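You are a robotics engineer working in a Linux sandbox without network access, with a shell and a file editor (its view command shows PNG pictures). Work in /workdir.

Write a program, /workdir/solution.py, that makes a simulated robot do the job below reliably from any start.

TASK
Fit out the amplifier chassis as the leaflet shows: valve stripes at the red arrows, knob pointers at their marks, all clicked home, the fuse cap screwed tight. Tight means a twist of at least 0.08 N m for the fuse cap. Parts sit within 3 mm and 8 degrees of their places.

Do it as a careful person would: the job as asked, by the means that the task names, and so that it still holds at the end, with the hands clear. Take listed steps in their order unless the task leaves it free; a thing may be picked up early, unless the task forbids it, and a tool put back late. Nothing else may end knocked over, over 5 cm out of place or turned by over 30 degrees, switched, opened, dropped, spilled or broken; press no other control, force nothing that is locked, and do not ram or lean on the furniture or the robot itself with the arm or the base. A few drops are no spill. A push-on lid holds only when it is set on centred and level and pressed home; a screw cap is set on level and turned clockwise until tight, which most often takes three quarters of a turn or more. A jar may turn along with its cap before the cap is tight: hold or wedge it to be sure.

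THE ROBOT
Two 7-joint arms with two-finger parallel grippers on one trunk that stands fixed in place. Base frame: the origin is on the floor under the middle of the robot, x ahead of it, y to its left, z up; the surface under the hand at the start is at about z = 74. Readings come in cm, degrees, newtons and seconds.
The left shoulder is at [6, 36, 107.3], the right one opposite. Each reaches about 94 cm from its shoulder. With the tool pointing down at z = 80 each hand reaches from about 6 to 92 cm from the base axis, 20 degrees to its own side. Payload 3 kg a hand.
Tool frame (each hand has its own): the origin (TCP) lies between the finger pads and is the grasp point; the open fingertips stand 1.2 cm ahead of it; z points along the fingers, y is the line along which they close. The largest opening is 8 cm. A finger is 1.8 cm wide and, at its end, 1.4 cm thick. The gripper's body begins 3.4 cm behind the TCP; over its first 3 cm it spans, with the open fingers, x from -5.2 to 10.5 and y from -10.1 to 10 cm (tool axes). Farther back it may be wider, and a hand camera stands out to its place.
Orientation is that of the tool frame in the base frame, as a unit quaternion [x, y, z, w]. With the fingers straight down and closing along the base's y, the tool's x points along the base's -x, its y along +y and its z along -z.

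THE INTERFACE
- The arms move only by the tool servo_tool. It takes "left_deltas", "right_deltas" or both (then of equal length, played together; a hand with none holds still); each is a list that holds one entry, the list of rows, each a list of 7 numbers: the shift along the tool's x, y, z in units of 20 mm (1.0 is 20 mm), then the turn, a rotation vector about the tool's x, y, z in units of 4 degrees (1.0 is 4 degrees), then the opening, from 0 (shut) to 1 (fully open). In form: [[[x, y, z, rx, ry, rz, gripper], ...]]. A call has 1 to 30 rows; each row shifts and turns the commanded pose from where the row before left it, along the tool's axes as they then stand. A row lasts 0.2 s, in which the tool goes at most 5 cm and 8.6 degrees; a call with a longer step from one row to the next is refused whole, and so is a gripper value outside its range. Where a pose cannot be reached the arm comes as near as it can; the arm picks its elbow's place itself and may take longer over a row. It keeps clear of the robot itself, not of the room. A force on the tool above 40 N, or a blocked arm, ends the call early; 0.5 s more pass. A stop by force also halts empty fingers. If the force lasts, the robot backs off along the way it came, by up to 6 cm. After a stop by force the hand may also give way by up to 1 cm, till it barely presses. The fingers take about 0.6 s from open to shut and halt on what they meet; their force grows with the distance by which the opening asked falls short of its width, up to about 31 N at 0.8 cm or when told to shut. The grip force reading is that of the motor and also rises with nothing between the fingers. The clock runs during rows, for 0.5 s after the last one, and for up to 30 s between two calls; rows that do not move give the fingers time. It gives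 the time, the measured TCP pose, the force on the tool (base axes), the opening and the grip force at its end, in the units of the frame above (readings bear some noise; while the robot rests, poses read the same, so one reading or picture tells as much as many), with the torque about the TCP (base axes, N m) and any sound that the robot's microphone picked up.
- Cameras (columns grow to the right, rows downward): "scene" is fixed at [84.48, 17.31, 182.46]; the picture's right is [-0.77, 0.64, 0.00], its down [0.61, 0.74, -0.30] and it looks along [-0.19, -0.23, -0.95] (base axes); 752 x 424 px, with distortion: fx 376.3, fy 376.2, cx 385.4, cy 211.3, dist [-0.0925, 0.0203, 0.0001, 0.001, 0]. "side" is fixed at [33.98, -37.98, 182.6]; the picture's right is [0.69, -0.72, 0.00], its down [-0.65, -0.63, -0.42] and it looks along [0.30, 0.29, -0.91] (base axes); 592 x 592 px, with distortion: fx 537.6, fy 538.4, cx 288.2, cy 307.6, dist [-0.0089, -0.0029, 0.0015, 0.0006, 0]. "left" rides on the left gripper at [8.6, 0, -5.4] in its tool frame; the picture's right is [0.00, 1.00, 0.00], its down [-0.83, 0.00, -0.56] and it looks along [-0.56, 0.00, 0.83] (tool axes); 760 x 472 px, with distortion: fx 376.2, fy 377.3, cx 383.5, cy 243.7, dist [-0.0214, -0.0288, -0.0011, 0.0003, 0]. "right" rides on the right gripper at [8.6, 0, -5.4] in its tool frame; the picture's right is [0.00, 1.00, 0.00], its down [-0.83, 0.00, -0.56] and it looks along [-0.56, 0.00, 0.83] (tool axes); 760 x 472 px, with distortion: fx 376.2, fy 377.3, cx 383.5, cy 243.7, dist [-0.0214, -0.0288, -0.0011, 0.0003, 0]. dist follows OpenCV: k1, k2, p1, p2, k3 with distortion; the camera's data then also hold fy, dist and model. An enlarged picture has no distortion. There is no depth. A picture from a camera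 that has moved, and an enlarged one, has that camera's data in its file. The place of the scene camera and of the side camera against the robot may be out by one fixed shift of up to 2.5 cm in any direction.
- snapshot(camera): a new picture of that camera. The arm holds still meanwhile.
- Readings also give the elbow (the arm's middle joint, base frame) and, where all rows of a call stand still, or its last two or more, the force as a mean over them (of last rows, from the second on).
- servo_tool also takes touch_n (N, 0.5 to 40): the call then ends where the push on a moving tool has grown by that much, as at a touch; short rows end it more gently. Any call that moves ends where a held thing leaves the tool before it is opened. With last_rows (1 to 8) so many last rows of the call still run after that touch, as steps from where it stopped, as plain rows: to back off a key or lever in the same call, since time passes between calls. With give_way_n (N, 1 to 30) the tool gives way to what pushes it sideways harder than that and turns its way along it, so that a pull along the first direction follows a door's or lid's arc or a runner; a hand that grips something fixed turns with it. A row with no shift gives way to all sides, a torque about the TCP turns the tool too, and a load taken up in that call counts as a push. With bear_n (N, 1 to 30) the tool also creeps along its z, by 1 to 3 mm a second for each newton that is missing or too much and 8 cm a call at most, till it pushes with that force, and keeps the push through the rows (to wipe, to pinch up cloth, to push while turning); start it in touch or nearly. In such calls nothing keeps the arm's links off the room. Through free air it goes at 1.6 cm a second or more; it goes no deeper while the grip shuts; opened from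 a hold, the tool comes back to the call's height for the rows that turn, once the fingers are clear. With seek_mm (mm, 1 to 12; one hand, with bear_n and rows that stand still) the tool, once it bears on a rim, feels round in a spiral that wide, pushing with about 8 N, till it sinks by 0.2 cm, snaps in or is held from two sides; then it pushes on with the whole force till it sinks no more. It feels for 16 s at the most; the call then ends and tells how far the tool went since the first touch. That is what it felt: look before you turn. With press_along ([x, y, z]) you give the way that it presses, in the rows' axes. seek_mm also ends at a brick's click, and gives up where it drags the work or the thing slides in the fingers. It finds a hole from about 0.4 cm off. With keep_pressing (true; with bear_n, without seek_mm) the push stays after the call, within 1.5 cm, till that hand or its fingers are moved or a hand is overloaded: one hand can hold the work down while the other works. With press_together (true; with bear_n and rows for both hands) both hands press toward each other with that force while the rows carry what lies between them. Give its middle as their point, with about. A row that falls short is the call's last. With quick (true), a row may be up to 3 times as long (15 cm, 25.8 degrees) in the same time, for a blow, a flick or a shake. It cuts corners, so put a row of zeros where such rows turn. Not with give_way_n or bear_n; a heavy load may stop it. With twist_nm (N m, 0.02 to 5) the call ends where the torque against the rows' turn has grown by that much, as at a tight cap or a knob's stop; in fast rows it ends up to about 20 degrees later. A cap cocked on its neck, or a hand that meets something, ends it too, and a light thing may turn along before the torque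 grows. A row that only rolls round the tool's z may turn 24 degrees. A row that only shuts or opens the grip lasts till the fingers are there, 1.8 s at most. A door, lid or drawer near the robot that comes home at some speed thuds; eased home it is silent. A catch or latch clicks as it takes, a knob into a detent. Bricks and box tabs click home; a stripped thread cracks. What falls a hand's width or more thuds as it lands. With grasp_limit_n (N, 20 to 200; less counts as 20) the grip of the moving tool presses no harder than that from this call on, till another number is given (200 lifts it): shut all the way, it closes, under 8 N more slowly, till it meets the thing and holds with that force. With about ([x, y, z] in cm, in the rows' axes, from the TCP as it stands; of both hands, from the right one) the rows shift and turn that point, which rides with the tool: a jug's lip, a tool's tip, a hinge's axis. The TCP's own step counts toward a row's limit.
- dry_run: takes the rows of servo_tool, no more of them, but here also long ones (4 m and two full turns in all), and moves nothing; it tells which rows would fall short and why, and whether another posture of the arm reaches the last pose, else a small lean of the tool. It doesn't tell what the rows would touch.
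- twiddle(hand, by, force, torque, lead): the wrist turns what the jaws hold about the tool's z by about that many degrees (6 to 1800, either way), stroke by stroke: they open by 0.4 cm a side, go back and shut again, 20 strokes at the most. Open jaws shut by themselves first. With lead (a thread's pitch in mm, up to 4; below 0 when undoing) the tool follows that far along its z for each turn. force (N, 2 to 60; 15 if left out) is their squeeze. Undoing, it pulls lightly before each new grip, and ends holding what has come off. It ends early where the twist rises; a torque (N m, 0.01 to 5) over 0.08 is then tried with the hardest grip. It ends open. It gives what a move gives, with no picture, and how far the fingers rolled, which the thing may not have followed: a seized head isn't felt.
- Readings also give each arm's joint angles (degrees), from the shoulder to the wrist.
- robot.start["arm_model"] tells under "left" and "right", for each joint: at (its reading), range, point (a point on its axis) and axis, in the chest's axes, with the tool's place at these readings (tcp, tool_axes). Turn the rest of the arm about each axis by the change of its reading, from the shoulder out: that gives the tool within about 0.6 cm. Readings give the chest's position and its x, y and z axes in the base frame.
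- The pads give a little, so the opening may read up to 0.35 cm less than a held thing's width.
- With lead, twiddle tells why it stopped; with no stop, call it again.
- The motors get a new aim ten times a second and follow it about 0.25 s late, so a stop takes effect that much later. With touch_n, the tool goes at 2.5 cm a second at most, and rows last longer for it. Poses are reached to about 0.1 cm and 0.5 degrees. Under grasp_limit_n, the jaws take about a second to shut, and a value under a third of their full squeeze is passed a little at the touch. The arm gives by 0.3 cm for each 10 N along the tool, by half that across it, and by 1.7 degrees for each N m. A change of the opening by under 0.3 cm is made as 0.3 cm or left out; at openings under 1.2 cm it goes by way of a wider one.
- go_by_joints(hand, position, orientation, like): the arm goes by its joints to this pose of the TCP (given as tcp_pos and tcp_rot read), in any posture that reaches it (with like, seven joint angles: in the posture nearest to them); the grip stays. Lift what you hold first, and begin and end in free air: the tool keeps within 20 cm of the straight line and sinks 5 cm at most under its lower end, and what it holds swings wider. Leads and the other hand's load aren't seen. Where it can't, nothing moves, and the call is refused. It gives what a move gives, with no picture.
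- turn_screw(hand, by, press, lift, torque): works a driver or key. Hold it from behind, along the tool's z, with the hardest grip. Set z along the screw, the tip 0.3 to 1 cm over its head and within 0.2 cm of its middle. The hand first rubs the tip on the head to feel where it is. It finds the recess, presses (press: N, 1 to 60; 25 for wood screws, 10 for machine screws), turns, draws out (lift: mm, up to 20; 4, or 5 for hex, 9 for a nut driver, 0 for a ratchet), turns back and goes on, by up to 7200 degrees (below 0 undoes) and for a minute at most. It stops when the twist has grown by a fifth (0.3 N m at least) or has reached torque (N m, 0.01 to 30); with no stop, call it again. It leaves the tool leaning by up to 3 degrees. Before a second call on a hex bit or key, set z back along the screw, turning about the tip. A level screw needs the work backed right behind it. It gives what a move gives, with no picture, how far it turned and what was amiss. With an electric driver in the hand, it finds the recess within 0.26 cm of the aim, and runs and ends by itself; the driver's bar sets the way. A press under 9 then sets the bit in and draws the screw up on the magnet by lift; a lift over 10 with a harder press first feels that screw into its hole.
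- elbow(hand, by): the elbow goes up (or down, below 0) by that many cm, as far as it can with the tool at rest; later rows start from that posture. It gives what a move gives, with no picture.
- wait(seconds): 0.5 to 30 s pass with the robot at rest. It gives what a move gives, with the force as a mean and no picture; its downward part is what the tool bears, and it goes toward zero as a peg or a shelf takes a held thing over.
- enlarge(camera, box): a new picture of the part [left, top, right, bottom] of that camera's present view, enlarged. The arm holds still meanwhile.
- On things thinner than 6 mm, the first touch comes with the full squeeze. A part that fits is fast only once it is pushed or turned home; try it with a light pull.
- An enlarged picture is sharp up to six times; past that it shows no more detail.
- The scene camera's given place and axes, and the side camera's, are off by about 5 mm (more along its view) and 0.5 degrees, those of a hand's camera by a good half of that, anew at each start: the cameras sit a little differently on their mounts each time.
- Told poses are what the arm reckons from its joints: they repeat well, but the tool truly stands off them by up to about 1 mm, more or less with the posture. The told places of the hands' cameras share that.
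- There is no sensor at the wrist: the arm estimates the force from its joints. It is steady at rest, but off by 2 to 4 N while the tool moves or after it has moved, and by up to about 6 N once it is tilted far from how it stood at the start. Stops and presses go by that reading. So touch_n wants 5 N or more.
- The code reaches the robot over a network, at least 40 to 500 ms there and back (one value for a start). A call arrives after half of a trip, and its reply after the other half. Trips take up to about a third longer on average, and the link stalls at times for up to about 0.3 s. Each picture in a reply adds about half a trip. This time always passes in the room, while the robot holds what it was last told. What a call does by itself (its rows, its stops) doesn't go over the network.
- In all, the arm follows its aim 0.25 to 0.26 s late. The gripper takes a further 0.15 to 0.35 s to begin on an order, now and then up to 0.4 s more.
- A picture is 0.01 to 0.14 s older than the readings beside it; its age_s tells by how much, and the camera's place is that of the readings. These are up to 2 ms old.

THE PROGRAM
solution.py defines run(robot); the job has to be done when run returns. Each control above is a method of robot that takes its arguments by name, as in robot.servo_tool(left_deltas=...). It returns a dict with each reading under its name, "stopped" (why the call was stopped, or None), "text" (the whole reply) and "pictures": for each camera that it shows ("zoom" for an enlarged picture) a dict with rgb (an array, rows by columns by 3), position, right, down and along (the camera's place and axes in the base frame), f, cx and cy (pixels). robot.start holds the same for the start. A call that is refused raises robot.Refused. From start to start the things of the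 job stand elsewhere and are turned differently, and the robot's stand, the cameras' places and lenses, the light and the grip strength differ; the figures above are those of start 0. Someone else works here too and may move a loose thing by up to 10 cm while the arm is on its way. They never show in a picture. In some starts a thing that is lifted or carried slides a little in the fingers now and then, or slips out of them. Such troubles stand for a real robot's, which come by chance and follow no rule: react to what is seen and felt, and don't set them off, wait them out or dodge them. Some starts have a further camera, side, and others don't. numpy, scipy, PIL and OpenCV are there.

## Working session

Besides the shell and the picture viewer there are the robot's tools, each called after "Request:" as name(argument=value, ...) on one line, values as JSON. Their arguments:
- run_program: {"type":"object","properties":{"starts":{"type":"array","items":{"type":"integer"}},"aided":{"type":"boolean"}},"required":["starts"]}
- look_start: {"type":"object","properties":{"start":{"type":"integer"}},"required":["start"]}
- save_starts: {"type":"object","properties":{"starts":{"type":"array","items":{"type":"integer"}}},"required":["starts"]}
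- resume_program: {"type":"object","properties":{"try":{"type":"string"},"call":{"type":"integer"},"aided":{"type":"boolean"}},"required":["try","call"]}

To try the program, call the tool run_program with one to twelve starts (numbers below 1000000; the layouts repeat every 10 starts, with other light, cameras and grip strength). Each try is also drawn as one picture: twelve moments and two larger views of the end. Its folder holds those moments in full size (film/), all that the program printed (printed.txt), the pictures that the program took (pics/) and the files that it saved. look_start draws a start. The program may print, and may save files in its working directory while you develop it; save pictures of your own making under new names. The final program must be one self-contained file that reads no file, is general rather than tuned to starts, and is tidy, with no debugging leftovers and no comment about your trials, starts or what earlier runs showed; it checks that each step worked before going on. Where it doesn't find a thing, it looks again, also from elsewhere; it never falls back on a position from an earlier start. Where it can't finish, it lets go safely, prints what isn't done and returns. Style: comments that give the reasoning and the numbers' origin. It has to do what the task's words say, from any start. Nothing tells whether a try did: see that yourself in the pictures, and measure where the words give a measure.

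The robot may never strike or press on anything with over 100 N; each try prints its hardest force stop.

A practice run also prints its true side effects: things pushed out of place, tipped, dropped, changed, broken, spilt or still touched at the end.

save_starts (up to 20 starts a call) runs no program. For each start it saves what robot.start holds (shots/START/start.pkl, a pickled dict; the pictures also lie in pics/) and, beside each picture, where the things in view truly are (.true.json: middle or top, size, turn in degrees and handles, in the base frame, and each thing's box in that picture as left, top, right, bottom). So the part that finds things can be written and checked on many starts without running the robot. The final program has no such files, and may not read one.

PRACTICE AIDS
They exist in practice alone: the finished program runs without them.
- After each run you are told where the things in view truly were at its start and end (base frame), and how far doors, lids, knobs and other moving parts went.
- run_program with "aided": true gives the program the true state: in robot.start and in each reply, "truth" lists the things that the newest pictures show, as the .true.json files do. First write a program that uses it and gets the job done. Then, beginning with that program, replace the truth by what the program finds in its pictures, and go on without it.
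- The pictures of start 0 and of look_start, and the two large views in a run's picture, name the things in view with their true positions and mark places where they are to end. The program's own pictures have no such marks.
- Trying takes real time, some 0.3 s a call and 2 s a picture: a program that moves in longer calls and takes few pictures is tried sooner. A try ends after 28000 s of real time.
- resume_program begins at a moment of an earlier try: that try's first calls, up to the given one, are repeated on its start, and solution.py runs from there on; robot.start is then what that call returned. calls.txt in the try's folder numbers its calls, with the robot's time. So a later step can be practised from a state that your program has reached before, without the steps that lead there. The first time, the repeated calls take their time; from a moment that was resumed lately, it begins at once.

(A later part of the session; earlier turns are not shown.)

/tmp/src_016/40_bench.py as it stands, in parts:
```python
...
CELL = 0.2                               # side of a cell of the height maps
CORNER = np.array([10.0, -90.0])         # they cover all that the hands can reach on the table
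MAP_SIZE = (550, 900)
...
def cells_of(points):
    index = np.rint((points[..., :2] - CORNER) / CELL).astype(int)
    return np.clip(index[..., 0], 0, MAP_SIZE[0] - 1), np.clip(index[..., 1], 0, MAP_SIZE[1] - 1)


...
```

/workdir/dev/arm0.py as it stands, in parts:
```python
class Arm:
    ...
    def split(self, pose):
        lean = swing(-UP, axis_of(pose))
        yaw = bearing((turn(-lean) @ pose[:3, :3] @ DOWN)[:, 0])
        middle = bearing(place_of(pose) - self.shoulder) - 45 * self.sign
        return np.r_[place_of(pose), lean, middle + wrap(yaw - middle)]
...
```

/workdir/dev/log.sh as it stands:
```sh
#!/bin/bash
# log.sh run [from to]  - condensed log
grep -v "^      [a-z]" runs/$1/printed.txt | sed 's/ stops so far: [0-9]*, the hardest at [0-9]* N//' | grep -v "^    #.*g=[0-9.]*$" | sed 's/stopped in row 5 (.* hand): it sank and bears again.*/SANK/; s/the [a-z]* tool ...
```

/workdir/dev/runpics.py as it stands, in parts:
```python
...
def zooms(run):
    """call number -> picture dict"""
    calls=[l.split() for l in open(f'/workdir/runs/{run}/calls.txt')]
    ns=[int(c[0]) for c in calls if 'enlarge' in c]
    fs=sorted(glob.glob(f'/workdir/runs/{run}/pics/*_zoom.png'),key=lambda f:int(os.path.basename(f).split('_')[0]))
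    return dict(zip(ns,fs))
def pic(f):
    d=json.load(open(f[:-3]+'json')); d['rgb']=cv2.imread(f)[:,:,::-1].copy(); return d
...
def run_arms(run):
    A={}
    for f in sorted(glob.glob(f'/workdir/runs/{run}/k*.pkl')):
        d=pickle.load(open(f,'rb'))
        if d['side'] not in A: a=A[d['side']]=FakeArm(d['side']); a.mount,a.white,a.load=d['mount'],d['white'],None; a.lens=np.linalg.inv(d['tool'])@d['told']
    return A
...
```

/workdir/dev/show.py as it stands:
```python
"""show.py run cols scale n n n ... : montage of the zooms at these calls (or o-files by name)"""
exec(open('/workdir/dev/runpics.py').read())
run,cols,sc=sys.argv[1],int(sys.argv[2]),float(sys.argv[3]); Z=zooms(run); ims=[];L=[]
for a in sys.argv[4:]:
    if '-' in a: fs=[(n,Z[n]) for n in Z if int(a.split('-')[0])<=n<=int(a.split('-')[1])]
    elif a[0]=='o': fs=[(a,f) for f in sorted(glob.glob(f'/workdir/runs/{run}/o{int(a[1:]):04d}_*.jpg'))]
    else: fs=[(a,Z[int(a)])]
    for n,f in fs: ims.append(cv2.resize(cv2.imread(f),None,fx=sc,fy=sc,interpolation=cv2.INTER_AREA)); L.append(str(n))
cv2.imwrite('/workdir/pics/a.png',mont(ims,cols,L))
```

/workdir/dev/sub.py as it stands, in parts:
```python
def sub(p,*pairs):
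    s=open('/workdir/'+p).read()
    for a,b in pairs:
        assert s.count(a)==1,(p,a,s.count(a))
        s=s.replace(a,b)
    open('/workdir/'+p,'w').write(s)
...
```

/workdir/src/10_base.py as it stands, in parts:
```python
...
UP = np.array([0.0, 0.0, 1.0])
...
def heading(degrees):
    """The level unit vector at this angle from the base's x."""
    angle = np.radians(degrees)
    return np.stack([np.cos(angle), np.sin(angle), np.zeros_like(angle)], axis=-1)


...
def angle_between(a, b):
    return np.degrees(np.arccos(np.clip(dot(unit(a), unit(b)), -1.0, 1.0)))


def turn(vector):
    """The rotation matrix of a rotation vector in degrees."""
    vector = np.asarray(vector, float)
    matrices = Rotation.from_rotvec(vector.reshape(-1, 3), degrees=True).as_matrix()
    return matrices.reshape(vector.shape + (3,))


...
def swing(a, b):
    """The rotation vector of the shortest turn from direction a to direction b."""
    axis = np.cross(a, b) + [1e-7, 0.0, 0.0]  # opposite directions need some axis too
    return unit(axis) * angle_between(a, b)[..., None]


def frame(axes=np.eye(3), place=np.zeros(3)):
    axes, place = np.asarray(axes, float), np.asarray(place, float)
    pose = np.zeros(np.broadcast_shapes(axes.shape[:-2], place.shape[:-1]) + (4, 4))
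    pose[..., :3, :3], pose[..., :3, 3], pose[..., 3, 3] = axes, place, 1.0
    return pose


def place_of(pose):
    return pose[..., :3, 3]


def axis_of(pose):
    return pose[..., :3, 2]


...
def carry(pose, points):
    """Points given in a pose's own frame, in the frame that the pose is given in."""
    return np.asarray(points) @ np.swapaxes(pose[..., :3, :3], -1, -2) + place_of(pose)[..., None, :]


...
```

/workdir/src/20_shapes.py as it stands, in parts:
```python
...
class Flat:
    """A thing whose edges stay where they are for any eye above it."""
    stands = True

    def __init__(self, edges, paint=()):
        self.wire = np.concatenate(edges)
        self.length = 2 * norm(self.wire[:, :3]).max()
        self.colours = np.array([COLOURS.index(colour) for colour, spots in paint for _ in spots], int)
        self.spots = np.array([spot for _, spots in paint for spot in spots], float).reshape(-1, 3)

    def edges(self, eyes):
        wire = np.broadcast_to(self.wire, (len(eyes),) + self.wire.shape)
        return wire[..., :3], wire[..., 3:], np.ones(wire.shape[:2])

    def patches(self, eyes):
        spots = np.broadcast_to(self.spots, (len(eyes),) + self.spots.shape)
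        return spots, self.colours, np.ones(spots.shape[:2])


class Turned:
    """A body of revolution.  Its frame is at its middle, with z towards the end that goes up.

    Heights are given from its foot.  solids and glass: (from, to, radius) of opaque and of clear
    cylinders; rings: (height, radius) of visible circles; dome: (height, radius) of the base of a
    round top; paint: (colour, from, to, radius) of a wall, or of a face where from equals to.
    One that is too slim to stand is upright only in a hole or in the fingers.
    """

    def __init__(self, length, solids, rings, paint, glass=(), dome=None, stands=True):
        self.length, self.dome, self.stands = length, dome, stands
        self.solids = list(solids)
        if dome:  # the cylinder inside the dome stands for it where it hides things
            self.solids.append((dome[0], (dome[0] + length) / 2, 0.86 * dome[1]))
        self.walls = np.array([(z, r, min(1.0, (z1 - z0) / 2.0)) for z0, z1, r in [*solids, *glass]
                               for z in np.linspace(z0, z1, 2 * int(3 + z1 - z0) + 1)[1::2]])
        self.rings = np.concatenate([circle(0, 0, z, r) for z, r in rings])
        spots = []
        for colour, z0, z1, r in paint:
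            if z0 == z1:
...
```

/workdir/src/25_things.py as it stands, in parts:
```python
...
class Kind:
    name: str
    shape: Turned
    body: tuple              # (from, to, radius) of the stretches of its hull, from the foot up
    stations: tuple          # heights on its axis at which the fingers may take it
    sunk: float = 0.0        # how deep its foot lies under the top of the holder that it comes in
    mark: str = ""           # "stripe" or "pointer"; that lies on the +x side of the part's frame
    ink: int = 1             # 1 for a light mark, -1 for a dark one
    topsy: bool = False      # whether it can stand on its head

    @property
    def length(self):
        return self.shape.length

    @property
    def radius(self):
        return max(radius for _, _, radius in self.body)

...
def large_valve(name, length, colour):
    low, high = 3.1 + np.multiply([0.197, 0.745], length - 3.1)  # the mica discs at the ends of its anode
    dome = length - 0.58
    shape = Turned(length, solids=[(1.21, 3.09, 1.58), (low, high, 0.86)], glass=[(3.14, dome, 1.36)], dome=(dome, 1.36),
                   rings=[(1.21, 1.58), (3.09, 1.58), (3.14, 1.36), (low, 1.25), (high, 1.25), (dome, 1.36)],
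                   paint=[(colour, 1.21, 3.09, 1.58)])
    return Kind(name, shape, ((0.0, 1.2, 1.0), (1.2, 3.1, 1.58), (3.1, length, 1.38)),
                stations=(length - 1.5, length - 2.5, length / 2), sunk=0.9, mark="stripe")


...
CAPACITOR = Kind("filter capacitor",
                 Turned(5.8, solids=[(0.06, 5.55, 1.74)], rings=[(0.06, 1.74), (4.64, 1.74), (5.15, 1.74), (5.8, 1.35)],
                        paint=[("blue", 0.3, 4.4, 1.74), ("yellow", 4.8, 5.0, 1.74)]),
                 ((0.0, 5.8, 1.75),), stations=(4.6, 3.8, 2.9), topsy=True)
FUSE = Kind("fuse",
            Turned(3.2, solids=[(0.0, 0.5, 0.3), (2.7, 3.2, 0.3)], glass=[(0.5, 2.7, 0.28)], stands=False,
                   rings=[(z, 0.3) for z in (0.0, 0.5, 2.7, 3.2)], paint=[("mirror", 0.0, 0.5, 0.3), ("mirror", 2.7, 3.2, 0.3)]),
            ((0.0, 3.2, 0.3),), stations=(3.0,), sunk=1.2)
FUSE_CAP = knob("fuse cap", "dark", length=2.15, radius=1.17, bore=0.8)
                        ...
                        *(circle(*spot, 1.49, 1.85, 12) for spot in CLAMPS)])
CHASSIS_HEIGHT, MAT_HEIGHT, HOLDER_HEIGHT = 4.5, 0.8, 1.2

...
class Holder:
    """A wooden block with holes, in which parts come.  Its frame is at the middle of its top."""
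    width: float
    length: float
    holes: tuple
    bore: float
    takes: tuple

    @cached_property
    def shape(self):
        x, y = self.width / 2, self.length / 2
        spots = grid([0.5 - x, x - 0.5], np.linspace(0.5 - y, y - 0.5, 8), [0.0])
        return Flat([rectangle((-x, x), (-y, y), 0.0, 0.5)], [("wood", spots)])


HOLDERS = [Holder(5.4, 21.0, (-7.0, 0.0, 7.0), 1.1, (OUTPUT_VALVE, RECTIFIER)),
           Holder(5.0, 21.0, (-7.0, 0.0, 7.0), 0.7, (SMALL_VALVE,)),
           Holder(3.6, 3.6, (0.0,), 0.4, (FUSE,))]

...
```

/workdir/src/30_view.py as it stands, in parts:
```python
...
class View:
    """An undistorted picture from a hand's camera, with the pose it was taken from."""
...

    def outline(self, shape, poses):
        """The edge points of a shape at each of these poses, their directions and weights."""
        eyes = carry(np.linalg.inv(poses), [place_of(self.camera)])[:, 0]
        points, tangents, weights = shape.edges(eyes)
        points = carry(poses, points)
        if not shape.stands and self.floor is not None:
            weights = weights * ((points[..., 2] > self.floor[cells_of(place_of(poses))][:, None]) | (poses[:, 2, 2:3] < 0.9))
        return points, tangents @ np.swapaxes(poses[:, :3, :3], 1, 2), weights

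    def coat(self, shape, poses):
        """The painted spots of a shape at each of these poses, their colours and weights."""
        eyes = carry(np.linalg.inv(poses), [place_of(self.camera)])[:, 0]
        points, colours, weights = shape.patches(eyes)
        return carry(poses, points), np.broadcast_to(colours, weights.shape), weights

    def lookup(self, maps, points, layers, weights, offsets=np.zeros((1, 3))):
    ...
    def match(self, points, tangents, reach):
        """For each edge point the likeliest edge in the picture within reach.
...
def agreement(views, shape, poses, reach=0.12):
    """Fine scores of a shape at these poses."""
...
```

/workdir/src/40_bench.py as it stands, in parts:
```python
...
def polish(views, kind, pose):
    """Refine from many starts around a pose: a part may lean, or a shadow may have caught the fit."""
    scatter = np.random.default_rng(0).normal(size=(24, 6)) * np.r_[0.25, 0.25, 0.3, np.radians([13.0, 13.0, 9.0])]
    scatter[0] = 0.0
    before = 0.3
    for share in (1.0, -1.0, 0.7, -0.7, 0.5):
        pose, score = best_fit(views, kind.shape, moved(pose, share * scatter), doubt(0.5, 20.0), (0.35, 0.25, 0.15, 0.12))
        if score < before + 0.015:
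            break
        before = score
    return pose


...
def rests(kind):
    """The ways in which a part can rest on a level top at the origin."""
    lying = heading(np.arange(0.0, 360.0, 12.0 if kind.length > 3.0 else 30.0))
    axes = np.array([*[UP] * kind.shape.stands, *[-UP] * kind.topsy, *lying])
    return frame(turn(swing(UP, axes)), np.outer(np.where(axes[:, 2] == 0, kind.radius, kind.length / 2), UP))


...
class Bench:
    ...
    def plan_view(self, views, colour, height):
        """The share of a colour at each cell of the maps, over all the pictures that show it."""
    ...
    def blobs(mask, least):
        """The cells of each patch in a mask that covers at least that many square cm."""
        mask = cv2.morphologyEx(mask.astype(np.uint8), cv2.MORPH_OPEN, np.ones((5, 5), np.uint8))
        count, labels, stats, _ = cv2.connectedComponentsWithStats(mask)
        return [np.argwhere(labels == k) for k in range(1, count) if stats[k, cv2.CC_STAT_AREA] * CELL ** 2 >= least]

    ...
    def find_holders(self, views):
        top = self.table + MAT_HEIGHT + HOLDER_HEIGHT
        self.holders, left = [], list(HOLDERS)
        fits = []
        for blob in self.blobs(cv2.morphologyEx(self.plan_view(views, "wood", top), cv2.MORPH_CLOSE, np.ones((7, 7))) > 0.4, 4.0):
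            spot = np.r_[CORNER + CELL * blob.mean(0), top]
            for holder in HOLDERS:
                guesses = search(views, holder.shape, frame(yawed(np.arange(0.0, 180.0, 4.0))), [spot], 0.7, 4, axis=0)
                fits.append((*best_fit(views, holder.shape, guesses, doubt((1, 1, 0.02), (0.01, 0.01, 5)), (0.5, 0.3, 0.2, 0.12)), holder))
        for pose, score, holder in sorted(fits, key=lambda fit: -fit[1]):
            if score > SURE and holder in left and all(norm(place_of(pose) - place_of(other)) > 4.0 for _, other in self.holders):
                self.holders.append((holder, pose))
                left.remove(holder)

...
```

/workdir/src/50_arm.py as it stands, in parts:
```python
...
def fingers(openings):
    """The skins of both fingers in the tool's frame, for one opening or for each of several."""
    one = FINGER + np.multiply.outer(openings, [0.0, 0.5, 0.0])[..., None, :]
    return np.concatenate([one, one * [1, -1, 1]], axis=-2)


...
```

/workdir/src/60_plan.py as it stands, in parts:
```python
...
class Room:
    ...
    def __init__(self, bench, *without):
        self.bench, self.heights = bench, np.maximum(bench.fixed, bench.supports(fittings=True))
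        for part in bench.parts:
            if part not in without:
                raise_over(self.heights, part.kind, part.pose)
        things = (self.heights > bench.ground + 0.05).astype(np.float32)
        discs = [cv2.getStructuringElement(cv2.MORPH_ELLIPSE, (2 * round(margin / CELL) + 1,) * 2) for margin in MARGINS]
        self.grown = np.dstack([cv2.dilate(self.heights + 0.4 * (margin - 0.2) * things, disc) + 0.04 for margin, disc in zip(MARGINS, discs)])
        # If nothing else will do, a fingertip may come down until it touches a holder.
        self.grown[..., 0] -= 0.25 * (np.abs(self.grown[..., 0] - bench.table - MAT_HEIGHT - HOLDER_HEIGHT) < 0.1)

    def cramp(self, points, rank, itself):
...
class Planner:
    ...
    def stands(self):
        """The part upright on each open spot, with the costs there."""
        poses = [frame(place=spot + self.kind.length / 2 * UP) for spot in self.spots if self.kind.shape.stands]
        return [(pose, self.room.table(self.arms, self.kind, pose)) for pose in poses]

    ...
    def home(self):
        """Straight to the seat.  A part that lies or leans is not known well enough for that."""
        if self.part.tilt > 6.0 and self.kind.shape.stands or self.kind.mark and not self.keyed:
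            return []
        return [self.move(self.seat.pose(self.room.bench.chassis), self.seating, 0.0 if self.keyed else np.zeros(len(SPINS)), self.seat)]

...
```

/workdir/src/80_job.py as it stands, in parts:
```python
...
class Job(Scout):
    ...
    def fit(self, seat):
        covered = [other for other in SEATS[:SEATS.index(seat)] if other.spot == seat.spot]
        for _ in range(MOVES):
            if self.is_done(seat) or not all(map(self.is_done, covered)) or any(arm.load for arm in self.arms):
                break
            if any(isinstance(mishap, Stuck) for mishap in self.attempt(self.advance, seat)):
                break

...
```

Request:
resume_program(try="021_start10", call=305, aided=true)

```text
start 10: the program ran to its end; ended at 782 s after 24 calls; force stops 0; side effects: none; picture: runs/026_start10/film.png
truly, at the start (base frame, cm): amplifier chassis middle [66.5, -1.0, 80.1], turned -90.0 degrees; glass fuse middle [66.0, -40.0, 76.4], turned -90.0 degrees; small valve middle [66.0, 36.0, 78.1], turned -90.0 degrees; screening can middle [71.1, -24.3, 76.2], turned 157.0 degrees; small valve middle [66.0, 29.0, 78.1], turned -90.0 degrees; screening can middle [76.5, -31.0, 78.0], turned -90.0 degrees; small valve middle [70.2, 23.6, 75.8], turned 166.0 degrees; screening can middle [78.9, -23.8, 76.2], turned 80.0 degrees; output valve middle [75.0, 29.0, 79.7], turned -65.0 degrees; output valve middle [79.9, 22.2, 76.3], turned -140.0 degrees; rectifier valve middle [75.0, 36.0, 78.9], turned -55.0 degrees; filter capacitor middle [66.5, -24.5, 77.7], turned -90.0 degrees; filter capacitor middle [40.0, -26.4, 75.8], turned 17.0 degrees; red pointer knob middle [53.6, -35.0, 75.7], turned -40.0 degrees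; blue pointer knob middle [51.7, 22.4, 75.7], turned 109.0 degrees; green pointer knob middle [53.7, 38.5, 75.7], turned 49.0 degrees
truly, at the end (base frame, cm): amplifier chassis middle [66.4, -1.0, 80.1], turned -90.0 degrees; glass fuse middle [66.0, -40.0, 76.4], turned -90.0 degrees; small valve middle [64.5, 5.4, 82.5], turned 170.0 degrees; screening can middle [71.1, -24.3, 76.2], turned 157.0 degrees; small valve middle [64.5, 11.5, 82.5], turned 0.0 degrees; screening can middle [64.6, 11.4, 82.7], turned 9.0 degrees; small valve middle [64.6, -0.5, 82.4], turned -63.0 degrees; screening can middle [78.8, -23.8, 76.2], turned 80.0 degrees; output valve middle [71.9, 11.5, 84.3], turned -89.0 degrees; output valve middle [71.8, 5.0, 84.3], turned -89.0 degrees; rectifier valve middle [72.0, -1.5, 83.5], turned -89.0 degrees; filter capacitor middle [66.5, -24.5, 77.7], turned -90.0 degrees; filter capacitor middle [40.0, -26.4, 75.8], turned 17.0 degrees; red pointer knob middle [53.6, -35.0, 75.7], turned -40.0 degrees; blue pointer knob middle [51.7, 22.4, 75.7], turned 109.0 degrees; green pointer knob middle [53.7, 38.5, 75.7], turned 49.0 degrees
[[ 0.77 -0.64  0.   64.75]
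 [-0.64 -0.77 -0.01 11.43]
 [ 0.01  0.01 -1.   85.08]
 [ 0.    0.    0.    1.  ]]
[[ 3.74  4.6  -0.17]]
[[ 5.56 -4.65 -3.81]]
[[ 9.63  0.42 -3.76]]
## relaxed [([66.5, -1.0, 80.1], -90.0)] [64.75, 11.43, 85.09] [1.6, -2.2, 2.6] [-0.29, 0.28, 0.06] 2.63
## 3.0 [([66.5, -1.0, 80.1], -90.0)] [64.8, 11.55, 85.1] [4.6, 0.6, 1.3] [-0.18, 0.35, 0.16] 3.0
## 3.4 [([66.4, -1.0, 80.1], -90.0)] [64.82, 11.64, 85.1] [8.4, 6.0, -0.7] [-0.19, 0.21, 0.11] 3.28
## 3.8 [([66.4, -1.0, 80.1], -90.0)] [64.94, 11.8, 85.08] [4.1, 4.2, 0.0] [-0.03, 0.08, 0.1] 3.72
## 4.2 [([66.4, -1.0, 80.1], -90.0)] [64.97, 11.81, 85.09] [0.2, -0.4, 0.6] [-0.08, 0.11, 0.04] 4.17
## 4.8 [([66.4, -1.0, 80.1], -90.0)] [64.96, 11.82, 85.08] [0.3, -0.3, 0.6] [-0.09, 0.12, 0.03] 4.76
## 5.5 [([66.4, -1.0, 80.1], -90.0)] [64.96, 11.82, 85.08] [0.3, -0.4, 0.5] [-0.09, 0.12, 0.03] 5.46
## up [([66.4, -1.0, 80.1], -90.0)] [64.71, 11.49, 88.58] [-0.4, -0.8, -0.6] [0.15, 0.09, 0.01] 5.46
RESULT None troubles 0 t=782 real=26 calls=24
```

```bash
cd /workdir && for r in 10 12 16 17 18; do W=200 dev/log.sh 021_start$r | grep "study.*capacitor.*off seat"; echo; done; ls runs/021_start18/o*study* | tail -12
```

```text
 study #589-593 filter capacitor views 3 score 0.52/0.53 [64.4 -7.04 82.35] tilt 0.0/134 spin -69.8 moved [-0.02 0.01 0.02] off seat [ 0.01 -0.01 0. ] | [64.5, -7.0, 82.3] tilt 1 yaw -160.0
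 study #628-632 filter capacitor views 3 score 0.61/0.57 [ 64.55 -13.6 82.35] tilt 0.0/121 spin 13.6 moved [-0.07 -0.05 0.03] off seat [0.1 0.03 0.01] | [64.6, -13.6, 82.3] tilt 1 yaw 66.0
 study #900-906 filter capacitor views 3 score 0.65/0.64 [64.4 -7.07 82.34] tilt 0.0/-148 spin -69.8 moved [-0.08 0.05 -0. ] off seat [-0.07 0.05 -0. ] | [64.4, -7.0, 82.3] tilt 1 yaw -160.0
 study #910-919 filter capacitor views 3 score 0.60/0.62 [ 64.53 -13.64 82.35] tilt 0.0/148 spin 13.5 moved [-0.03 0.05 -0. ] off seat [0.07 0.08 0. ] | [64.6, -13.6, 82.3] tilt 1 yaw 66.0

 study #464-468 filter capacitor views 3 score 0.55/0.53 [69.73 -6.79 82.38] tilt 0.0/139 spin -150.4 moved [0.04 0.01 0.02] off seat [-0.02 0.07 -0. ] | [69.7, -6.7, 82.3] tilt 0 yaw -115.0
 study #524-526 filter capacitor views 2 score 0.65/0.63 [ 69.68 -13.45 82.4 ] tilt 0.0/-173 spin 112.1 moved [-0. 0. 0.01] off seat [-0.08 0.02 0. ] | [69.7, -13.4, 82.3] tilt 1 yaw 92.0
 study #838-845 filter capacitor views 3 score 0.56/0.55 [69.71 -6.8 82.38] tilt 0.0/152 spin -152.4 moved [ 0.02 0. -0. ] off seat [-0. 0.07 -0. ] | [69.7, -6.7, 82.3] tilt 0 yaw -115.0
 study #849-858 filter capacitor views 3 score 0.59/0.57 [ 69.69 -13.52 82.39] tilt 0.0/180 spin 108.6 moved [ 0.05 -0.06 -0. ] off seat [-0.02 -0.05 0. ] | [69.7, -13.5, 82.3] tilt 1 yaw 92.0
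 study #933-939 filter capacitor views 3 score 0.65/0.56 [69.83 -6.84 82.49] tilt 3.6/164 spin -156.8 moved [ 0.06 -0.07 0.11] off seat [0.06 0. 0.11] | [69.7, -6.7, 82.3] tilt 0 yaw -115.0
 study #943-949 filter capacitor views 3 score 0.57/0.60 [ 69.67 -13.49 82.39] tilt 0.0/-138 spin 105.3 moved [-0.07 -0. 0. ] off seat [-0.1 -0.05 0. ] | [69.7, -13.5, 82.3] tilt 1 yaw 92.0

 study #596-600 filter capacitor views 3 score 0.54/0.54 [ 69.66 -16.84 82.33] tilt 0.0/-180 spin -90.4 moved [ 0.03 -0. -0.03] off seat [-0.04 -0.04 0. ] | [69.7, -16.8, 82.3] tilt 1 yaw 105.0
 study #653-657 filter capacitor views 3 score 0.68/0.64 [ 69.65 -23.34 82.36] tilt 3.0/-107 spin -8.5 moved [0.04 0.09 0.08] off seat [-0.06 0.09 0.02] | [69.6, -23.4, 82.3] tilt 1 yaw 145.0
 study #919-926 filter capacitor views 3 score 0.52/0.57 [ 69.63 -16.86 82.33] tilt 0.0/172 spin -93.6 moved [ 0. 0. -0.] off seat [-0.04 -0.04 -0. ] | [69.7, -16.8, 82.3] tilt 1 yaw 105.0
 study #930-936 filter capacitor views 3 score 0.61/0.64 [ 69.64 -23.46 82.34] tilt 0.0/-114 spin -6.1 moved [ 0.06 -0.12 -0.02] off seat [-0.01 -0.04 -0. ] | [69.6, -23.4, 82.3] tilt 0 yaw 145.0
 study #1047-1053 filter capacitor views 3 score 0.56/0.54 [ 69.64 -16.86 82.33] tilt 0.0/-176 spin -92.9 moved [ 0.03 -0.01 -0. ] off seat [-0. -0.05 -0. ] | [69.7, -16.8, 82.3] tilt 1 yaw 105.0
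 study #1057-1063 filter capacitor views 3 score 0.60/0.58 [ 69.62 -23.46 82.34] tilt 0.0/-104 spin -6.1 moved [ 0. -0.01 0. ] off seat [-0. -0.05 -0. ] | [69.6, -23.4, 82.3] tilt 0 yaw 145.0

 study #381-385 filter capacitor views 3 score 0.65/0.64 [ 69.67 -16.92 82.48] tilt 0.0/176 spin -90.0 moved [-0.07 -0.03 -0.03] off seat [-0.1 -0.03 -0. ] | [69.6, -16.8, 82.3] tilt 1 yaw -63.0
 study #436-438 filter capacitor views 2 score 0.73/0.71 [ 69.62 -23.51 82.49] tilt 0.0/-103 spin -80.0 moved [ 0.01 -0.02 0.03] off seat [-0.13 -0.01 -0. ] | [69.6, -23.4, 82.3] tilt 0 yaw -17.0
 study #696-703 filter capacitor views 3 score 0.63/0.60 [ 69.65 -16.91 82.48] tilt 0.0/-171 spin -87.8 moved [0.09 0.01 0. ] off seat [-0.02 -0.02 -0. ] | [69.6, -16.8, 82.3] tilt 1 yaw -63.0
 study #707-713 filter capacitor views 3 score 0.65/0.64 [ 69.6 -23.52 82.49] tilt 0.0/174 spin -80.0 moved [ 0.05 -0.03 -0. ] off seat [-0.08 -0.03 -0. ] | [69.6, -23.4, 82.3] tilt 0 yaw -17.0

 study #465-469 filter capacitor views 3 score 0.61/0.55 [ 69.63 -11.77 82.3 ] tilt 0.0/145 spin 159.5 moved [-0.08 -0.03 -0.02] off seat [-0.02 -0.03 0. ] | [69.7, -11.8, 82.3] tilt 0 yaw -131.0
 study #529-534 filter capacitor views 3 score 0.63/0.64 [ 69.53 -18.39 82.29] tilt 0.0/-157 spin -113.2 moved [-0.04 -0. -0.04] off seat [-0.12 -0.06 0. ] | [69.6, -18.5, 82.3] tilt 1 yaw -150.0
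 study #814-820 filter capacitor views 3 score 0.63/0.54 [ 69.85 -11.72 82.24] tilt 5.9/-173 spin 158.5 moved [ 0.23 0.06 -0.06] off seat [ 0.21 0.03 -0.05] | [69.7, -11.8, 82.3] tilt 0 yaw -131.0
 study #824-831 filter capacitor views 3 score 0.60/0.62 [ 69.51 -18.38 82.29] tilt 0.0/-142 spin -110.9 moved [0. 0.04 0. ] off seat [-0.12 -0.03 0. ] | [69.6, -18.4, 82.3] tilt 1 yaw -150.0
 study #843-847 filter capacitor views 3 score 0.53/0.52 [ 69.68 -11.72 82.3 ] tilt 0.0/-19 spin 170.3 moved [-0.07 0.05 0.07] off seat [0.04 0.03 0. ] | [69.7, -11.8, 82.3] tilt 1 yaw -120.0
 study #895-901 filter capacitor views 3 score 0.52/0.54 [ 69.67 -11.74 82.29] tilt 0.0/25 spin 170.3 moved [-0.01 -0.03 -0. ] off seat [0.03 0.01 0. ] | [69.7, -11.8, 82.3] tilt 1 yaw -120.0
 study #905-912 filter capacitor views 3 score 0.59/0.61 [ 69.5 -18.35 82.29] tilt 0.0/179 spin -110.9 moved [-0.01 0.02 0. ] off seat [-0.13 -0. 0. ] | [69.6, -18.4, 82.3] tilt 1 yaw -150.0

runs/021_start18/o0831_study0.jpg
runs/021_start18/o0831_study1.jpg
runs/021_start18/o0831_study2.jpg
runs/021_start18/o0847_study0.jpg
runs/021_start18/o0847_study1.jpg
runs/021_start18/o0847_study2.jpg
runs/021_start18/o0901_study0.jpg
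runs/021_start18/o0901_study1.jpg
runs/021_start18/o0901_study2.jpg
runs/021_start18/o0912_study0.jpg
runs/021_start18/o0912_study1.jpg
runs/021_start18/o0912_study2.jpg
```

```bash
cd /workdir && python3 dev/show.py 021_start18 3 0.8 o847 o901 o912
```

```text
(no output)
```

View /workdir/pics/a.png

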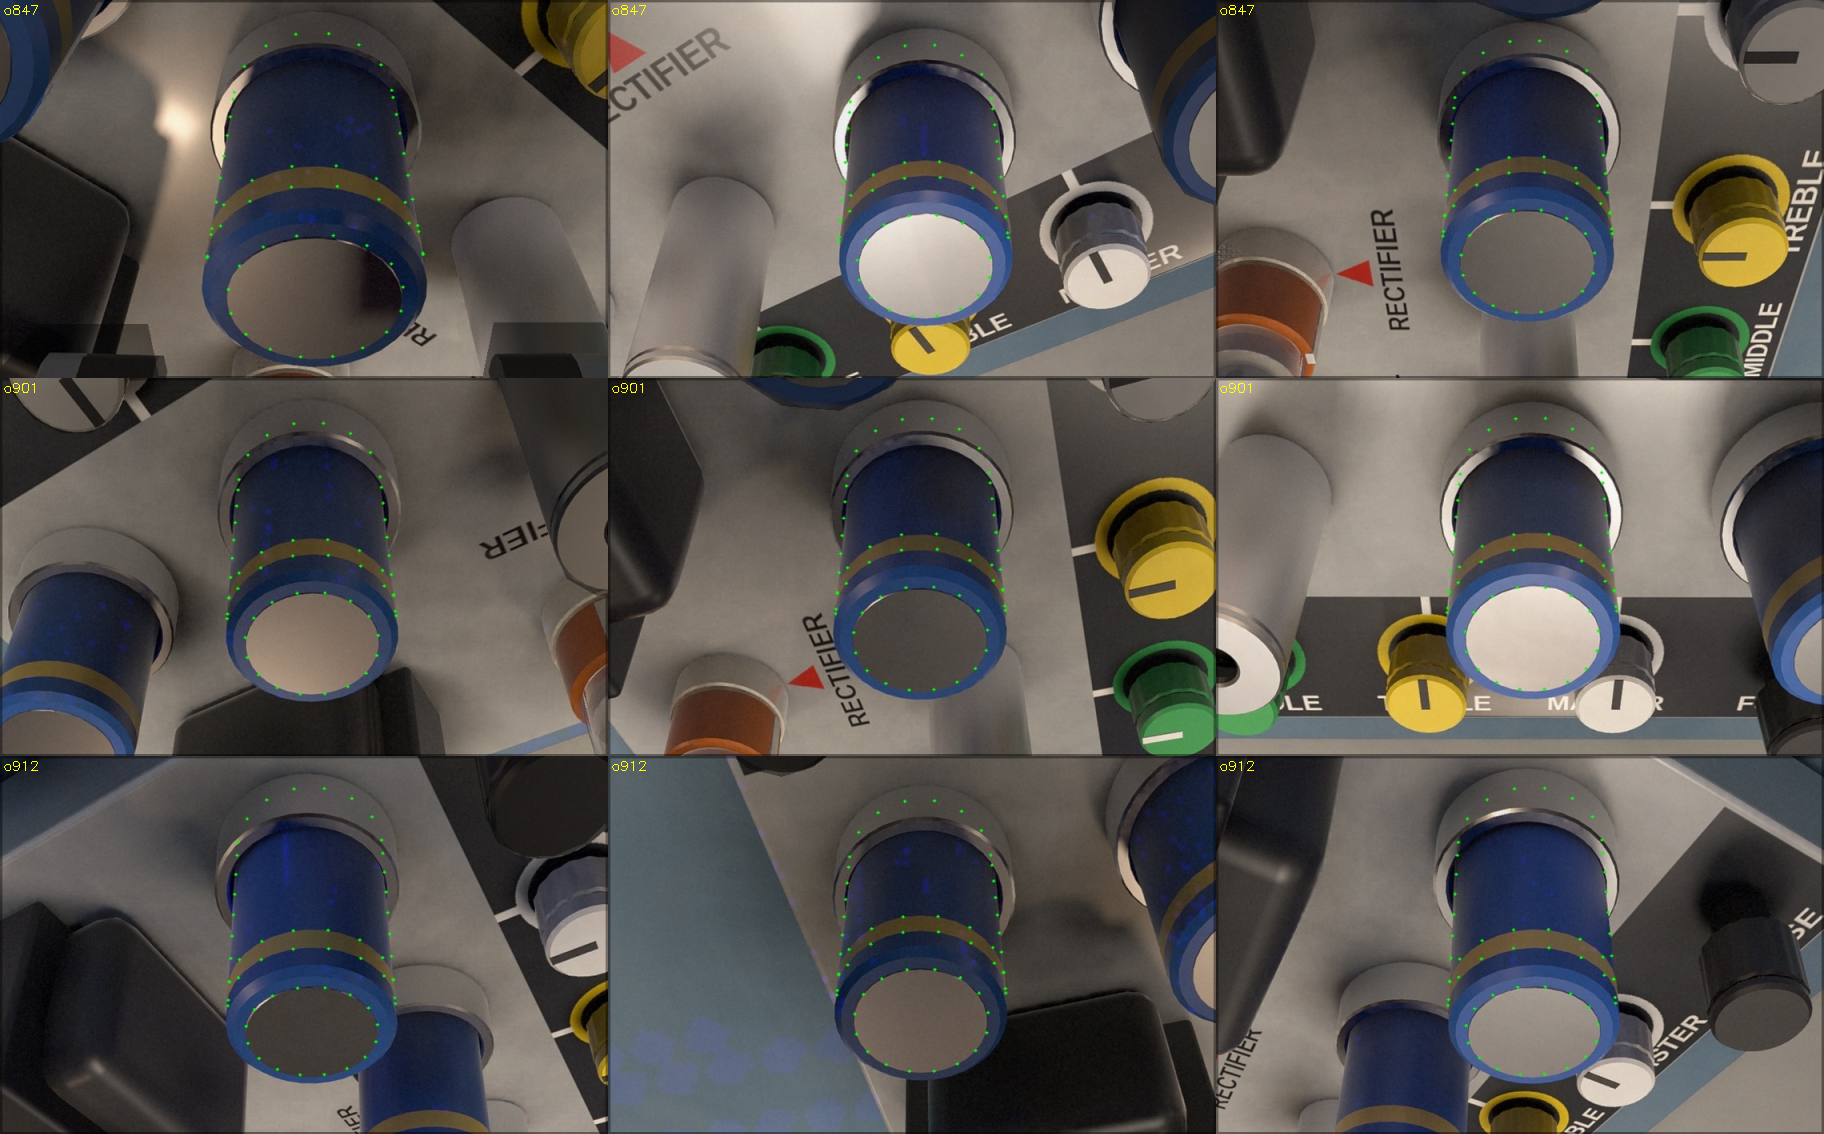

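```bash
cd /workdir && grep enlarge runs/021_start18/calls.txt | head -3; cat runs/021_start18/pics/103_zoom.json 2>/dev/null | head -c 600; python3 - <<'E'
exec(open('dev/sub.py').read())
sub('src/20_shapes.py',
('''    """A thing whose edges stay where they are for any eye above it."""
    stands = True
''','''    """A thing whose edges stay where they are for any eye above it."""
    sinks = False
'''),
('''    One that is too slim to stand is upright only in a hole or in the fingers.
    """

    def __init__(self, length, solids, rings, paint, glass=(), dome=None, stands=True):
        self.length, self.dome, self.stands = length, dome, stands
''','''    One that sinks is partly hidden by the hole or clamp that it stands in.
    """

    def __init__(self, length, solids, rings, paint, glass=(), dome=None, sinks=False):
        self.length, self.dome, self.sinks = length, dome, sinks
'''))
sub('src/25_things.py',
('''    topsy: bool = False      # whether it can stand on its head
''','''    stands: bool = True      # whether it can stand on its foot
    topsy: bool = False      # and on its head
'''),
('sunk=0.9, mark="stripe"','sunk=1.15, mark="stripe"'),
('''Turned(5.8, solids=[(0.06, 5.55, 1.74)], rings=[(0.06, 1.74), (4.64, 1.74), (5.15, 1.74), (5.8, 1.35)],
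                        paint=[("blue", 0.3, 4.4, 1.74), ("yellow", 4.8, 5.0, 1.74)]),''',
'''Turned(5.8, solids=[(0.06, 5.55, 1.74)], sinks=True, paint=[("blue", 0.3, 4.4, 1.74), ("yellow", 4.8, 5.0, 1.74)],
                        rings=[(0.06, 1.74), (4.64, 1.74), (5.15, 1.74), (5.55, 1.74), (5.8, 1.35)]),'''),
('glass=[(0.5, 2.7, 0.28)], stands=False,','glass=[(0.5, 2.7, 0.28)], sinks=True,'),
('stations=(3.0,), sunk=1.2)','stations=(3.0,), sunk=1.2, stands=False)'),
('CHASSIS_HEIGHT, MAT_HEIGHT, HOLDER_HEIGHT = 4.5, 0.8, 1.2','CHASSIS_HEIGHT, MAT_HEIGHT = 4.5, 0.8'),
('''    length: float
    holes: tuple''','''    length: float
    height: float
    holes: tuple'''),
('Holder(5.4, 21.0, (','Holder(5.4, 21.0, 1.4, ('),('Holder(5.0, 21.0, (','Holder(5.0, 21.0, 1.2, ('),('Holder(3.6, 3.6, (','Holder(3.6, 3.6, 1.2, ('))
sub('src/30_view.py',
('''    def outline(self, shape, poses):''','''    def exposed(self, shape, poses, points):
        """False for those points of an upright shape that lie inside the hole or clamp it stands in."""
        if not shape.sinks or self.floor is None:
            return True
        return (points[..., 2] > self.floor[cells_of(place_of(poses))][:, None] - 0.1) | (poses[:, 2, 2:3] < 0.9)

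    def outline(self, shape, poses):'''),
('''        if not shape.stands and self.floor is not None:
            weights = weights * ((points[..., 2] > self.floor[cells_of(place_of(poses))][:, None]) | (poses[:, 2, 2:3] < 0.9))
        return points, tangents @ np.swapaxes(poses[:, :3, :3], 1, 2), weights
''','''        return points, tangents @ np.swapaxes(poses[:, :3, :3], 1, 2), weights * self.exposed(shape, poses, points)
'''),
('''        return carry(poses, points), np.broadcast_to(colours, weights.shape), weights
''','''        points = carry(poses, points)
        return points, np.broadcast_to(colours, weights.shape), weights * self.exposed(shape, poses, points)
'''))
sub('src/40_bench.py',
('[UP] * kind.shape.stands','[UP] * kind.stands'),
('''        top = self.table + MAT_HEIGHT + HOLDER_HEIGHT
        self.holders, left = [], list(HOLDERS)
        fits = []
        for blob in self.blobs(cv2.morphologyEx(self.plan_view(views, "wood", top), cv2.MORPH_CLOSE, np.ones((7, 7))) > 0.4, 4.0):
            spot = np.r_[CORNER + CELL * blob.mean(0), top]
            for holder in HOLDERS:
''','''        mat = self.table + MAT_HEIGHT
        self.holders, left, fits = [], list(HOLDERS), []
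        wood = cv2.morphologyEx(self.plan_view(views, "wood", mat + HOLDERS[-1].height), cv2.MORPH_CLOSE, np.ones((7, 7)))
        for blob in self.blobs(wood > 0.4, 4.0):
            for holder in HOLDERS:
                spot = np.r_[CORNER + CELL * blob.mean(0), mat + holder.height]
'''),
('''    """Refine from many starts around a pose: a part may lean, or a shadow may have caught the fit."""
''','''    """Refine from many starts around a pose, whose spin is kept: a part may lean, or a shadow may have caught the fit."""
'''),
('''    before = 0.3
    for share''','''    axes, before = pose[:3, :3], 0.3
    for share'''),
('''        before = score
    return pose
''','''        before = score
    return frame(turn(swing(axes[:, 2], axis_of(pose))) @ axes, place_of(pose))
'''))
sub('src/60_plan.py',
('for spot in self.spots if self.kind.shape.stands]','for spot in self.spots if self.kind.stands]'),
('6.0 and self.kind.shape.stands','6.0 and self.kind.stands'),
('''        self.grown[..., 0] -= 0.25 * (np.abs(self.grown[..., 0] - bench.table - MAT_HEIGHT - HOLDER_HEIGHT) < 0.1)
''','''        self.grown[..., 0] -= 0.25 * np.any([np.abs(self.grown[..., 0] - pose[2, 3]) < 0.1 for _, pose in bench.holders], axis=0)
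'''))
E
cat > dev/cap_t.py <<'E'
exec(open('/workdir/dev/runpics.py').read())
cv2.setNumThreads(1)
np.set_printoptions(precision=2,suppress=True,linewidth=200)
def mk(rings,sinks): return Turned(5.8, solids=[(0.06, 5.55, 1.74)], sinks=sinks, paint=[("blue", 0.3, 4.4, 1.74), ("yellow", 4.8, 5.0, 1.74)], rings=rings)
R0=[(0.06, 1.74), (4.64, 1.74), (5.15, 1.74), (5.8, 1.35)]
VAR=[mk(R0,False),mk(R0,True),mk(R0+[(5.55,1.74)],True)]
for s in sys.argv[1:]:
  run='021_start'+s; Z=zooms(run); A=run_arms(run)
  for l in open(f'/workdir/runs/{run}/printed.txt'):
    m=re.match(r'\s*study #(\d+)-(\d+) filter capacitor views (\d) score \S+ \[(.*?)\] tilt ([\d.]+)/(\S+)',l)
    if not m: continue
    a,b,nv=map(int,m.groups()[:3]); p=np.array(m[4].split(),float); tilt,br=float(m[5]),float(m[6])
    pose=frame(turn(swing(UP,np.cos(np.radians(tilt))*UP+np.sin(np.radians(tilt))*heading(br))),p)
    V=[]
    for n in [n for n in Z if n<=b][-nv:]:
        P=pic(Z[n]); arm=min(A.values(),key=lambda a:abs(a.f0-P['f']) if 0 else 0) if 0 else A[[k for k in A if k in open(f'/workdir/runs/{run}/calls.txt').read().split('\n')[n-1]] [0]] if 0 else None
        best=None
        for arm in A.values():
            v=View(P,arm,p); v.floor=np.full(MAP_SIZE,(80.8 if 'off seat' in l else 0),np.float32)
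            sc=agreement([v],VAR[0],pose[None])[0]
            if best is None or sc>best[0]: best=sc,v
        V.append(best[1])
    out=[]
    for sh in VAR:
        CAPACITOR.shape=sh
        q=[polish(V,CAPACITOR,pose@frame(turn([f,0,0]))) for f in (0,180)]; sc=agreement(V,sh,np.array(q))
        out.append(f'{sc} tilt {angle_between(axis_of(q[0]),UP):4.1f}')
    print(s,b,'seat' if 'off seat' in l else 'free',*out,sep=' | ',flush=True)
E
export OMP_NUM_THREADS=1; time python3 dev/cap_t.py 18 12
```

```text
3 7.9 s enlarge
5 14.2 s enlarge
7 18.7 s enlarge
18 | 396 | free | [0.85 0.59] tilt 87.3 | [0.85 0.59] tilt 87.3 | [0.86 0.63] tilt 87.4
18 | 418 | free | [0.93 0.61] tilt 90.0 | [0.93 0.61] tilt 90.0 | [0.91 0.67] tilt 89.7
18 | 433 | free | [0.93 0.67] tilt 89.7 | [0.93 0.67] tilt 89.7 | [0.9  0.67] tilt 89.6
18 | 450 | free | [0.92 0.75] tilt  0.1 | [0.92 0.75] tilt  0.1 | [0.91 0.67] tilt  0.1
18 | 469 | seat | [0.6  0.56] tilt  0.3 | [0.66 0.56] tilt  0.4 | [0.69 0.55] tilt  0.2
18 | 473 | free | [0.84 0.62] tilt 91.4 | [0.84 0.62] tilt 91.4 | [0.82 0.6 ] tilt 89.8
18 | 492 | free | [0.67 0.54] tilt  0.1 | [0.67 0.54] tilt  0.1 | [0.67 0.62] tilt  0.1
18 | 514 | free | [0.76 0.59] tilt  0.1 | [0.76 0.59] tilt  0.1 | [0.76 0.6 ] tilt  0.1
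18 | 534 | seat | [0.64 0.7 ] tilt  1.8 | [0.7 0.7] tilt  1.3 | [0.77 0.67] tilt  1.6
18 | 820 | seat | [0.63 0.63] tilt  3.4 | [0.68 0.63] tilt  1.0 | [0.65 0.58] tilt  0.2
18 | 831 | seat | [0.67 0.69] tilt  1.4 | [0.75 0.69] tilt  0.9 | [0.74 0.61] tilt  2.2
18 | 847 | seat | [0.54 0.54] tilt  1.1 | [0.58 0.54] tilt  1.1 | [0.58 0.53] tilt  1.1
18 | 901 | seat | [0.54 0.53] tilt  1.1 | [0.58 0.53] tilt  1.2 | [0.6  0.53] tilt  1.1
18 | 912 | seat | [0.6  0.65] tilt  1.5 | [0.7  0.65] tilt  1.2 | [0.71 0.61] tilt  1.5
12 | 430 | free | [0.91 0.66] tilt 91.7 | [0.91 0.66] tilt 91.7 | [0.85 0.64] tilt 90.0
12 | 447 | free | [0.83 0.7 ] tilt  0.1 | [0.83 0.7 ] tilt  0.1 | [0.83 0.6 ] tilt  0.1
12 | 468 | seat | [0.55 0.52] tilt  1.6 | [0.57 0.52] tilt  0.5 | [0.57 0.52] tilt  0.6
12 | 478 | free | [0.89 0.66] tilt 89.4 | [0.89 0.66] tilt 89.4 | [0.87 0.61] tilt 89.1
12 | 493 | free | [0.94 0.69] tilt 90.4 | [0.94 0.69] tilt 90.4 | [0.95 0.69] tilt 90.7
12 | 508 | free | [0.81 0.57] tilt  0.1 | [0.81 0.57] tilt  0.1 | [0.79 0.57] tilt  0.1
12 | 526 | seat | [0.72 0.78] tilt  6.0 | [0.79 0.78] tilt  1.0 | [0.78 0.65] tilt  1.1
12 | 845 | seat | [0.56 0.57] tilt  7.5 | [0.63 0.57] tilt  0.2 | [0.63 0.52] tilt  0.4
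12 | 858 | seat | [0.6  0.59] tilt  1.0 | [0.66 0.59] tilt  1.0 | [0.67 0.61] tilt  1.0
12 | 939 | seat | [0.6  0.59] tilt  1.9 | [0.68 0.59] tilt  0.2 | [0.66 0.58] tilt  0.5
12 | 949 | seat | [0.63 0.61] tilt  6.7 | [0.69 0.61] tilt  0.7 | [0.7  0.55] tilt  1.3
real	0m27.822s
user	0m27.584s
sys	0m0.153s
```

```bash
cd /workdir && cat runs/0*/printed.txt | grep -o "heard: .*" | cut -c1-60 | sort | uniq -c; cat runs/021*/printed.txt | grep -i "twist\|torque" | sed 's/.*g=[0-9.]* //' | sed 's/[0-9.]\+/N/g' | sort | uniq -c | cut -c1-300;  W=330 dev/log.sh 021_start17 | grep -A32 "=== 12" | tail -14
```

```text
     57 heard: pop
      1 heard: pop stopped in row 5 (right hand): it sank and bears 
     13 heard: pop stops so far: 1, the hardest at 40 N
      1 heard: pop stops so far: 1, the hardest at 40 N stopped in r
      3 heard: pop stops so far: 2, the hardest at 40 N
      8 heard: pop stops so far: 3, the hardest at 40 N
     13 heard: pop stops so far: 4, the hardest at 40 N
    152 heard: snap
      1 heard: snap stopped in row 15 (left hand): the force on the 
      3 heard: snap stopped in row 16 (left hand): the force on the 
      3 heard: snap stopped in row 21 (left hand): the force on the 
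      2 heard: snap stopped in row 22 (left hand): the force on the 
      1 heard: snap stopped in row 25 (left hand): the force on the 
      1 heard: snap stopped in row 27 (right hand): the force on the
      1 heard: snap stopped in row 4 (right hand): the force on the 
     21 heard: snap stopped in row 5 (left hand): it sank and bears 
     13 heard: snap stopped in row 5 (right hand): it sank and bears
      1 heard: snap stopped in row 5 (right hand): the force on the 
     12 heard: snap stops so far: 1, the hardest at 40 N
     16 heard: snap stops so far: 1, the hardest at 40 N stopped in 
      6 heard: snap stops so far: 2, the hardest at 40 N
      1 heard: snap stops so far: 2, the hardest at 40 N stopped in 
      6 heard: snap stops so far: 3, the hardest at 40 N
      2 heard: snap stops so far: 3, the hardest at 40 N stopped in 
     10 heard: snap stops so far: 4, the hardest at 40 N
      5 heard: snap stops so far: 4, the hardest at 40 N stopped in 
      1 heard: snap', 'stopped in row 5 (left hand): it sank and bea
      6 heard: snap']
      1 heard: thud']
     77 fingers rolled: N strokes: N
     11 fingers rolled: N strokes: N stopped: the twist at the wrist rose to the torque asked for
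 #502 t=1291 r {'hand': 'right', 'by': 45.0, 'force': 15.0, 'torque': 0.15, 'lead': 1.5} p=[63.95, -24.6, 83.05] F=[-0.1, -0.3, -0.8] o=3.59 g=0.1 fingers rolled: 45.0 strokes: 1
 #504 t=1300 r {'hand': 'right', 'by': 45.0, 'force': 15.0, 'torque': 0.15, 'lead': 1.5} p=[63.94, -24.56, 83.01] F=[0.3, 0.0, -1.3] o=3.59 g=0.0 fingers rolled: 45.0 strokes: 1
 #506 t=1308 r {'hand': 'right', 'by': 45.0, 'force': 15.0, 'torque': 0.15, 'lead': 1.5} p=[63.92, -24.52, 83.03] F=[0.4, -0.1, -1.9] o=3.64 g=0.2 fingers rolled: 45.0 strokes: 1
 #508 t=1317 r {'hand': 'right', 'by': 45.0, 'force': 15.0, 'torque': 0.15, 'lead': 1.5} p=[63.92, -24.59, 83.0] F=[-0.5, -0.9, -1.8] o=3.74 g=0.1 fingers rolled: 45.0 strokes: 1
 #510 t=1325 r {'hand': 'right', 'by': 45.0, 'force': 15.0, 'torque': 0.15, 'lead': 1.5} p=[63.93, -24.6, 82.97] F=[0.7, 0.1, -2.6] o=3.59 g=0.0 fingers rolled: 45.0 strokes: 1
 #512 t=1334 r {'hand': 'right', 'by': 45.0, 'force': 15.0, 'torque': 0.15, 'lead': 1.5} p=[63.94, -24.61, 82.96] F=[0.5, 0.0, -0.8] o=3.59 g=0.1 fingers rolled: 45.0 strokes: 1
 #514 t=1342 r {'hand': 'right', 'by': 45.0, 'force': 15.0, 'torque': 0.15, 'lead': 1.5} p=[63.89, -24.55, 82.95] F=[0.9, -0.6, -0.9] o=3.64 g=0.1 fingers rolled: 45.0 strokes: 1
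 #516 t=1351 r {'hand': 'right', 'by': 45.0, 'force': 15.0, 'torque': 0.15, 'lead': 1.5} p=[63.97, -24.61, 82.92] F=[0.6, -1.4, -0.6] o=3.74 g=0.1 fingers rolled: 45.0 strokes: 1
 #518 t=1359 r {'hand': 'right', 'by': 45.0, 'force': 15.0, 'torque': 0.15, 'lead': 1.5} p=[63.92, -24.6, 82.91] F=[0.5, -1.7, -1.8] o=3.59 g=0.0 fingers rolled: 45.0 strokes: 1
 #520 t=1368 r {'hand': 'right', 'by': 45.0, 'force': 15.0, 'torque': 0.15, 'lead': 1.5} p=[63.94, -24.59, 82.9] F=[0.3, -0.7, -2.1] o=3.56 g=0.0 fingers rolled: 45.0 strokes: 1
 #522 t=1377 r {'hand': 'right', 'by': 45.0, 'force': 15.0, 'torque': 0.15, 'lead': 1.5} p=[63.94, -24.59, 82.85] F=[-0.5, -0.4, -2.8] o=3.61 g=0.0 fingers rolled: 45.0 strokes: 1
 #524 t=1394 r {'hand': 'right', 'by': 45.0, 'force': 15.0, 'torque': 0.15, 'lead': 1.5} p=[64.02, -24.6, 82.87] F=[-0.5, -0.7, -1.5] o=3.69 g=0.1 fingers rolled: 29.0 strokes: 2 stopped: the twist at the wrist rose to the torque asked for
 #526 t=1411 r {'hand': 'right', 'by': 45.0, 'force': 15.0, 'torque': 0.15, 'lead': 1.5} p=[63.96, -24.6, 82.82] F=[0.0, -1.1, -0.9] o=3.61 g=0.1 fingers rolled: 45.0 strokes: 2
 #528 t=1424 r {'hand': 'right', 'by': 45.0, 'force': 15.0, 'torque': 0.15, 'lead': 1.5} p=[63.91, -24.59, 82.82] F=[-1.2, -1.1, -1.6] o=3.59 g=0.1 fingers rolled: 0.0 strokes: 2 stopped: the twist at the wrist rose to the torque asked for
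```

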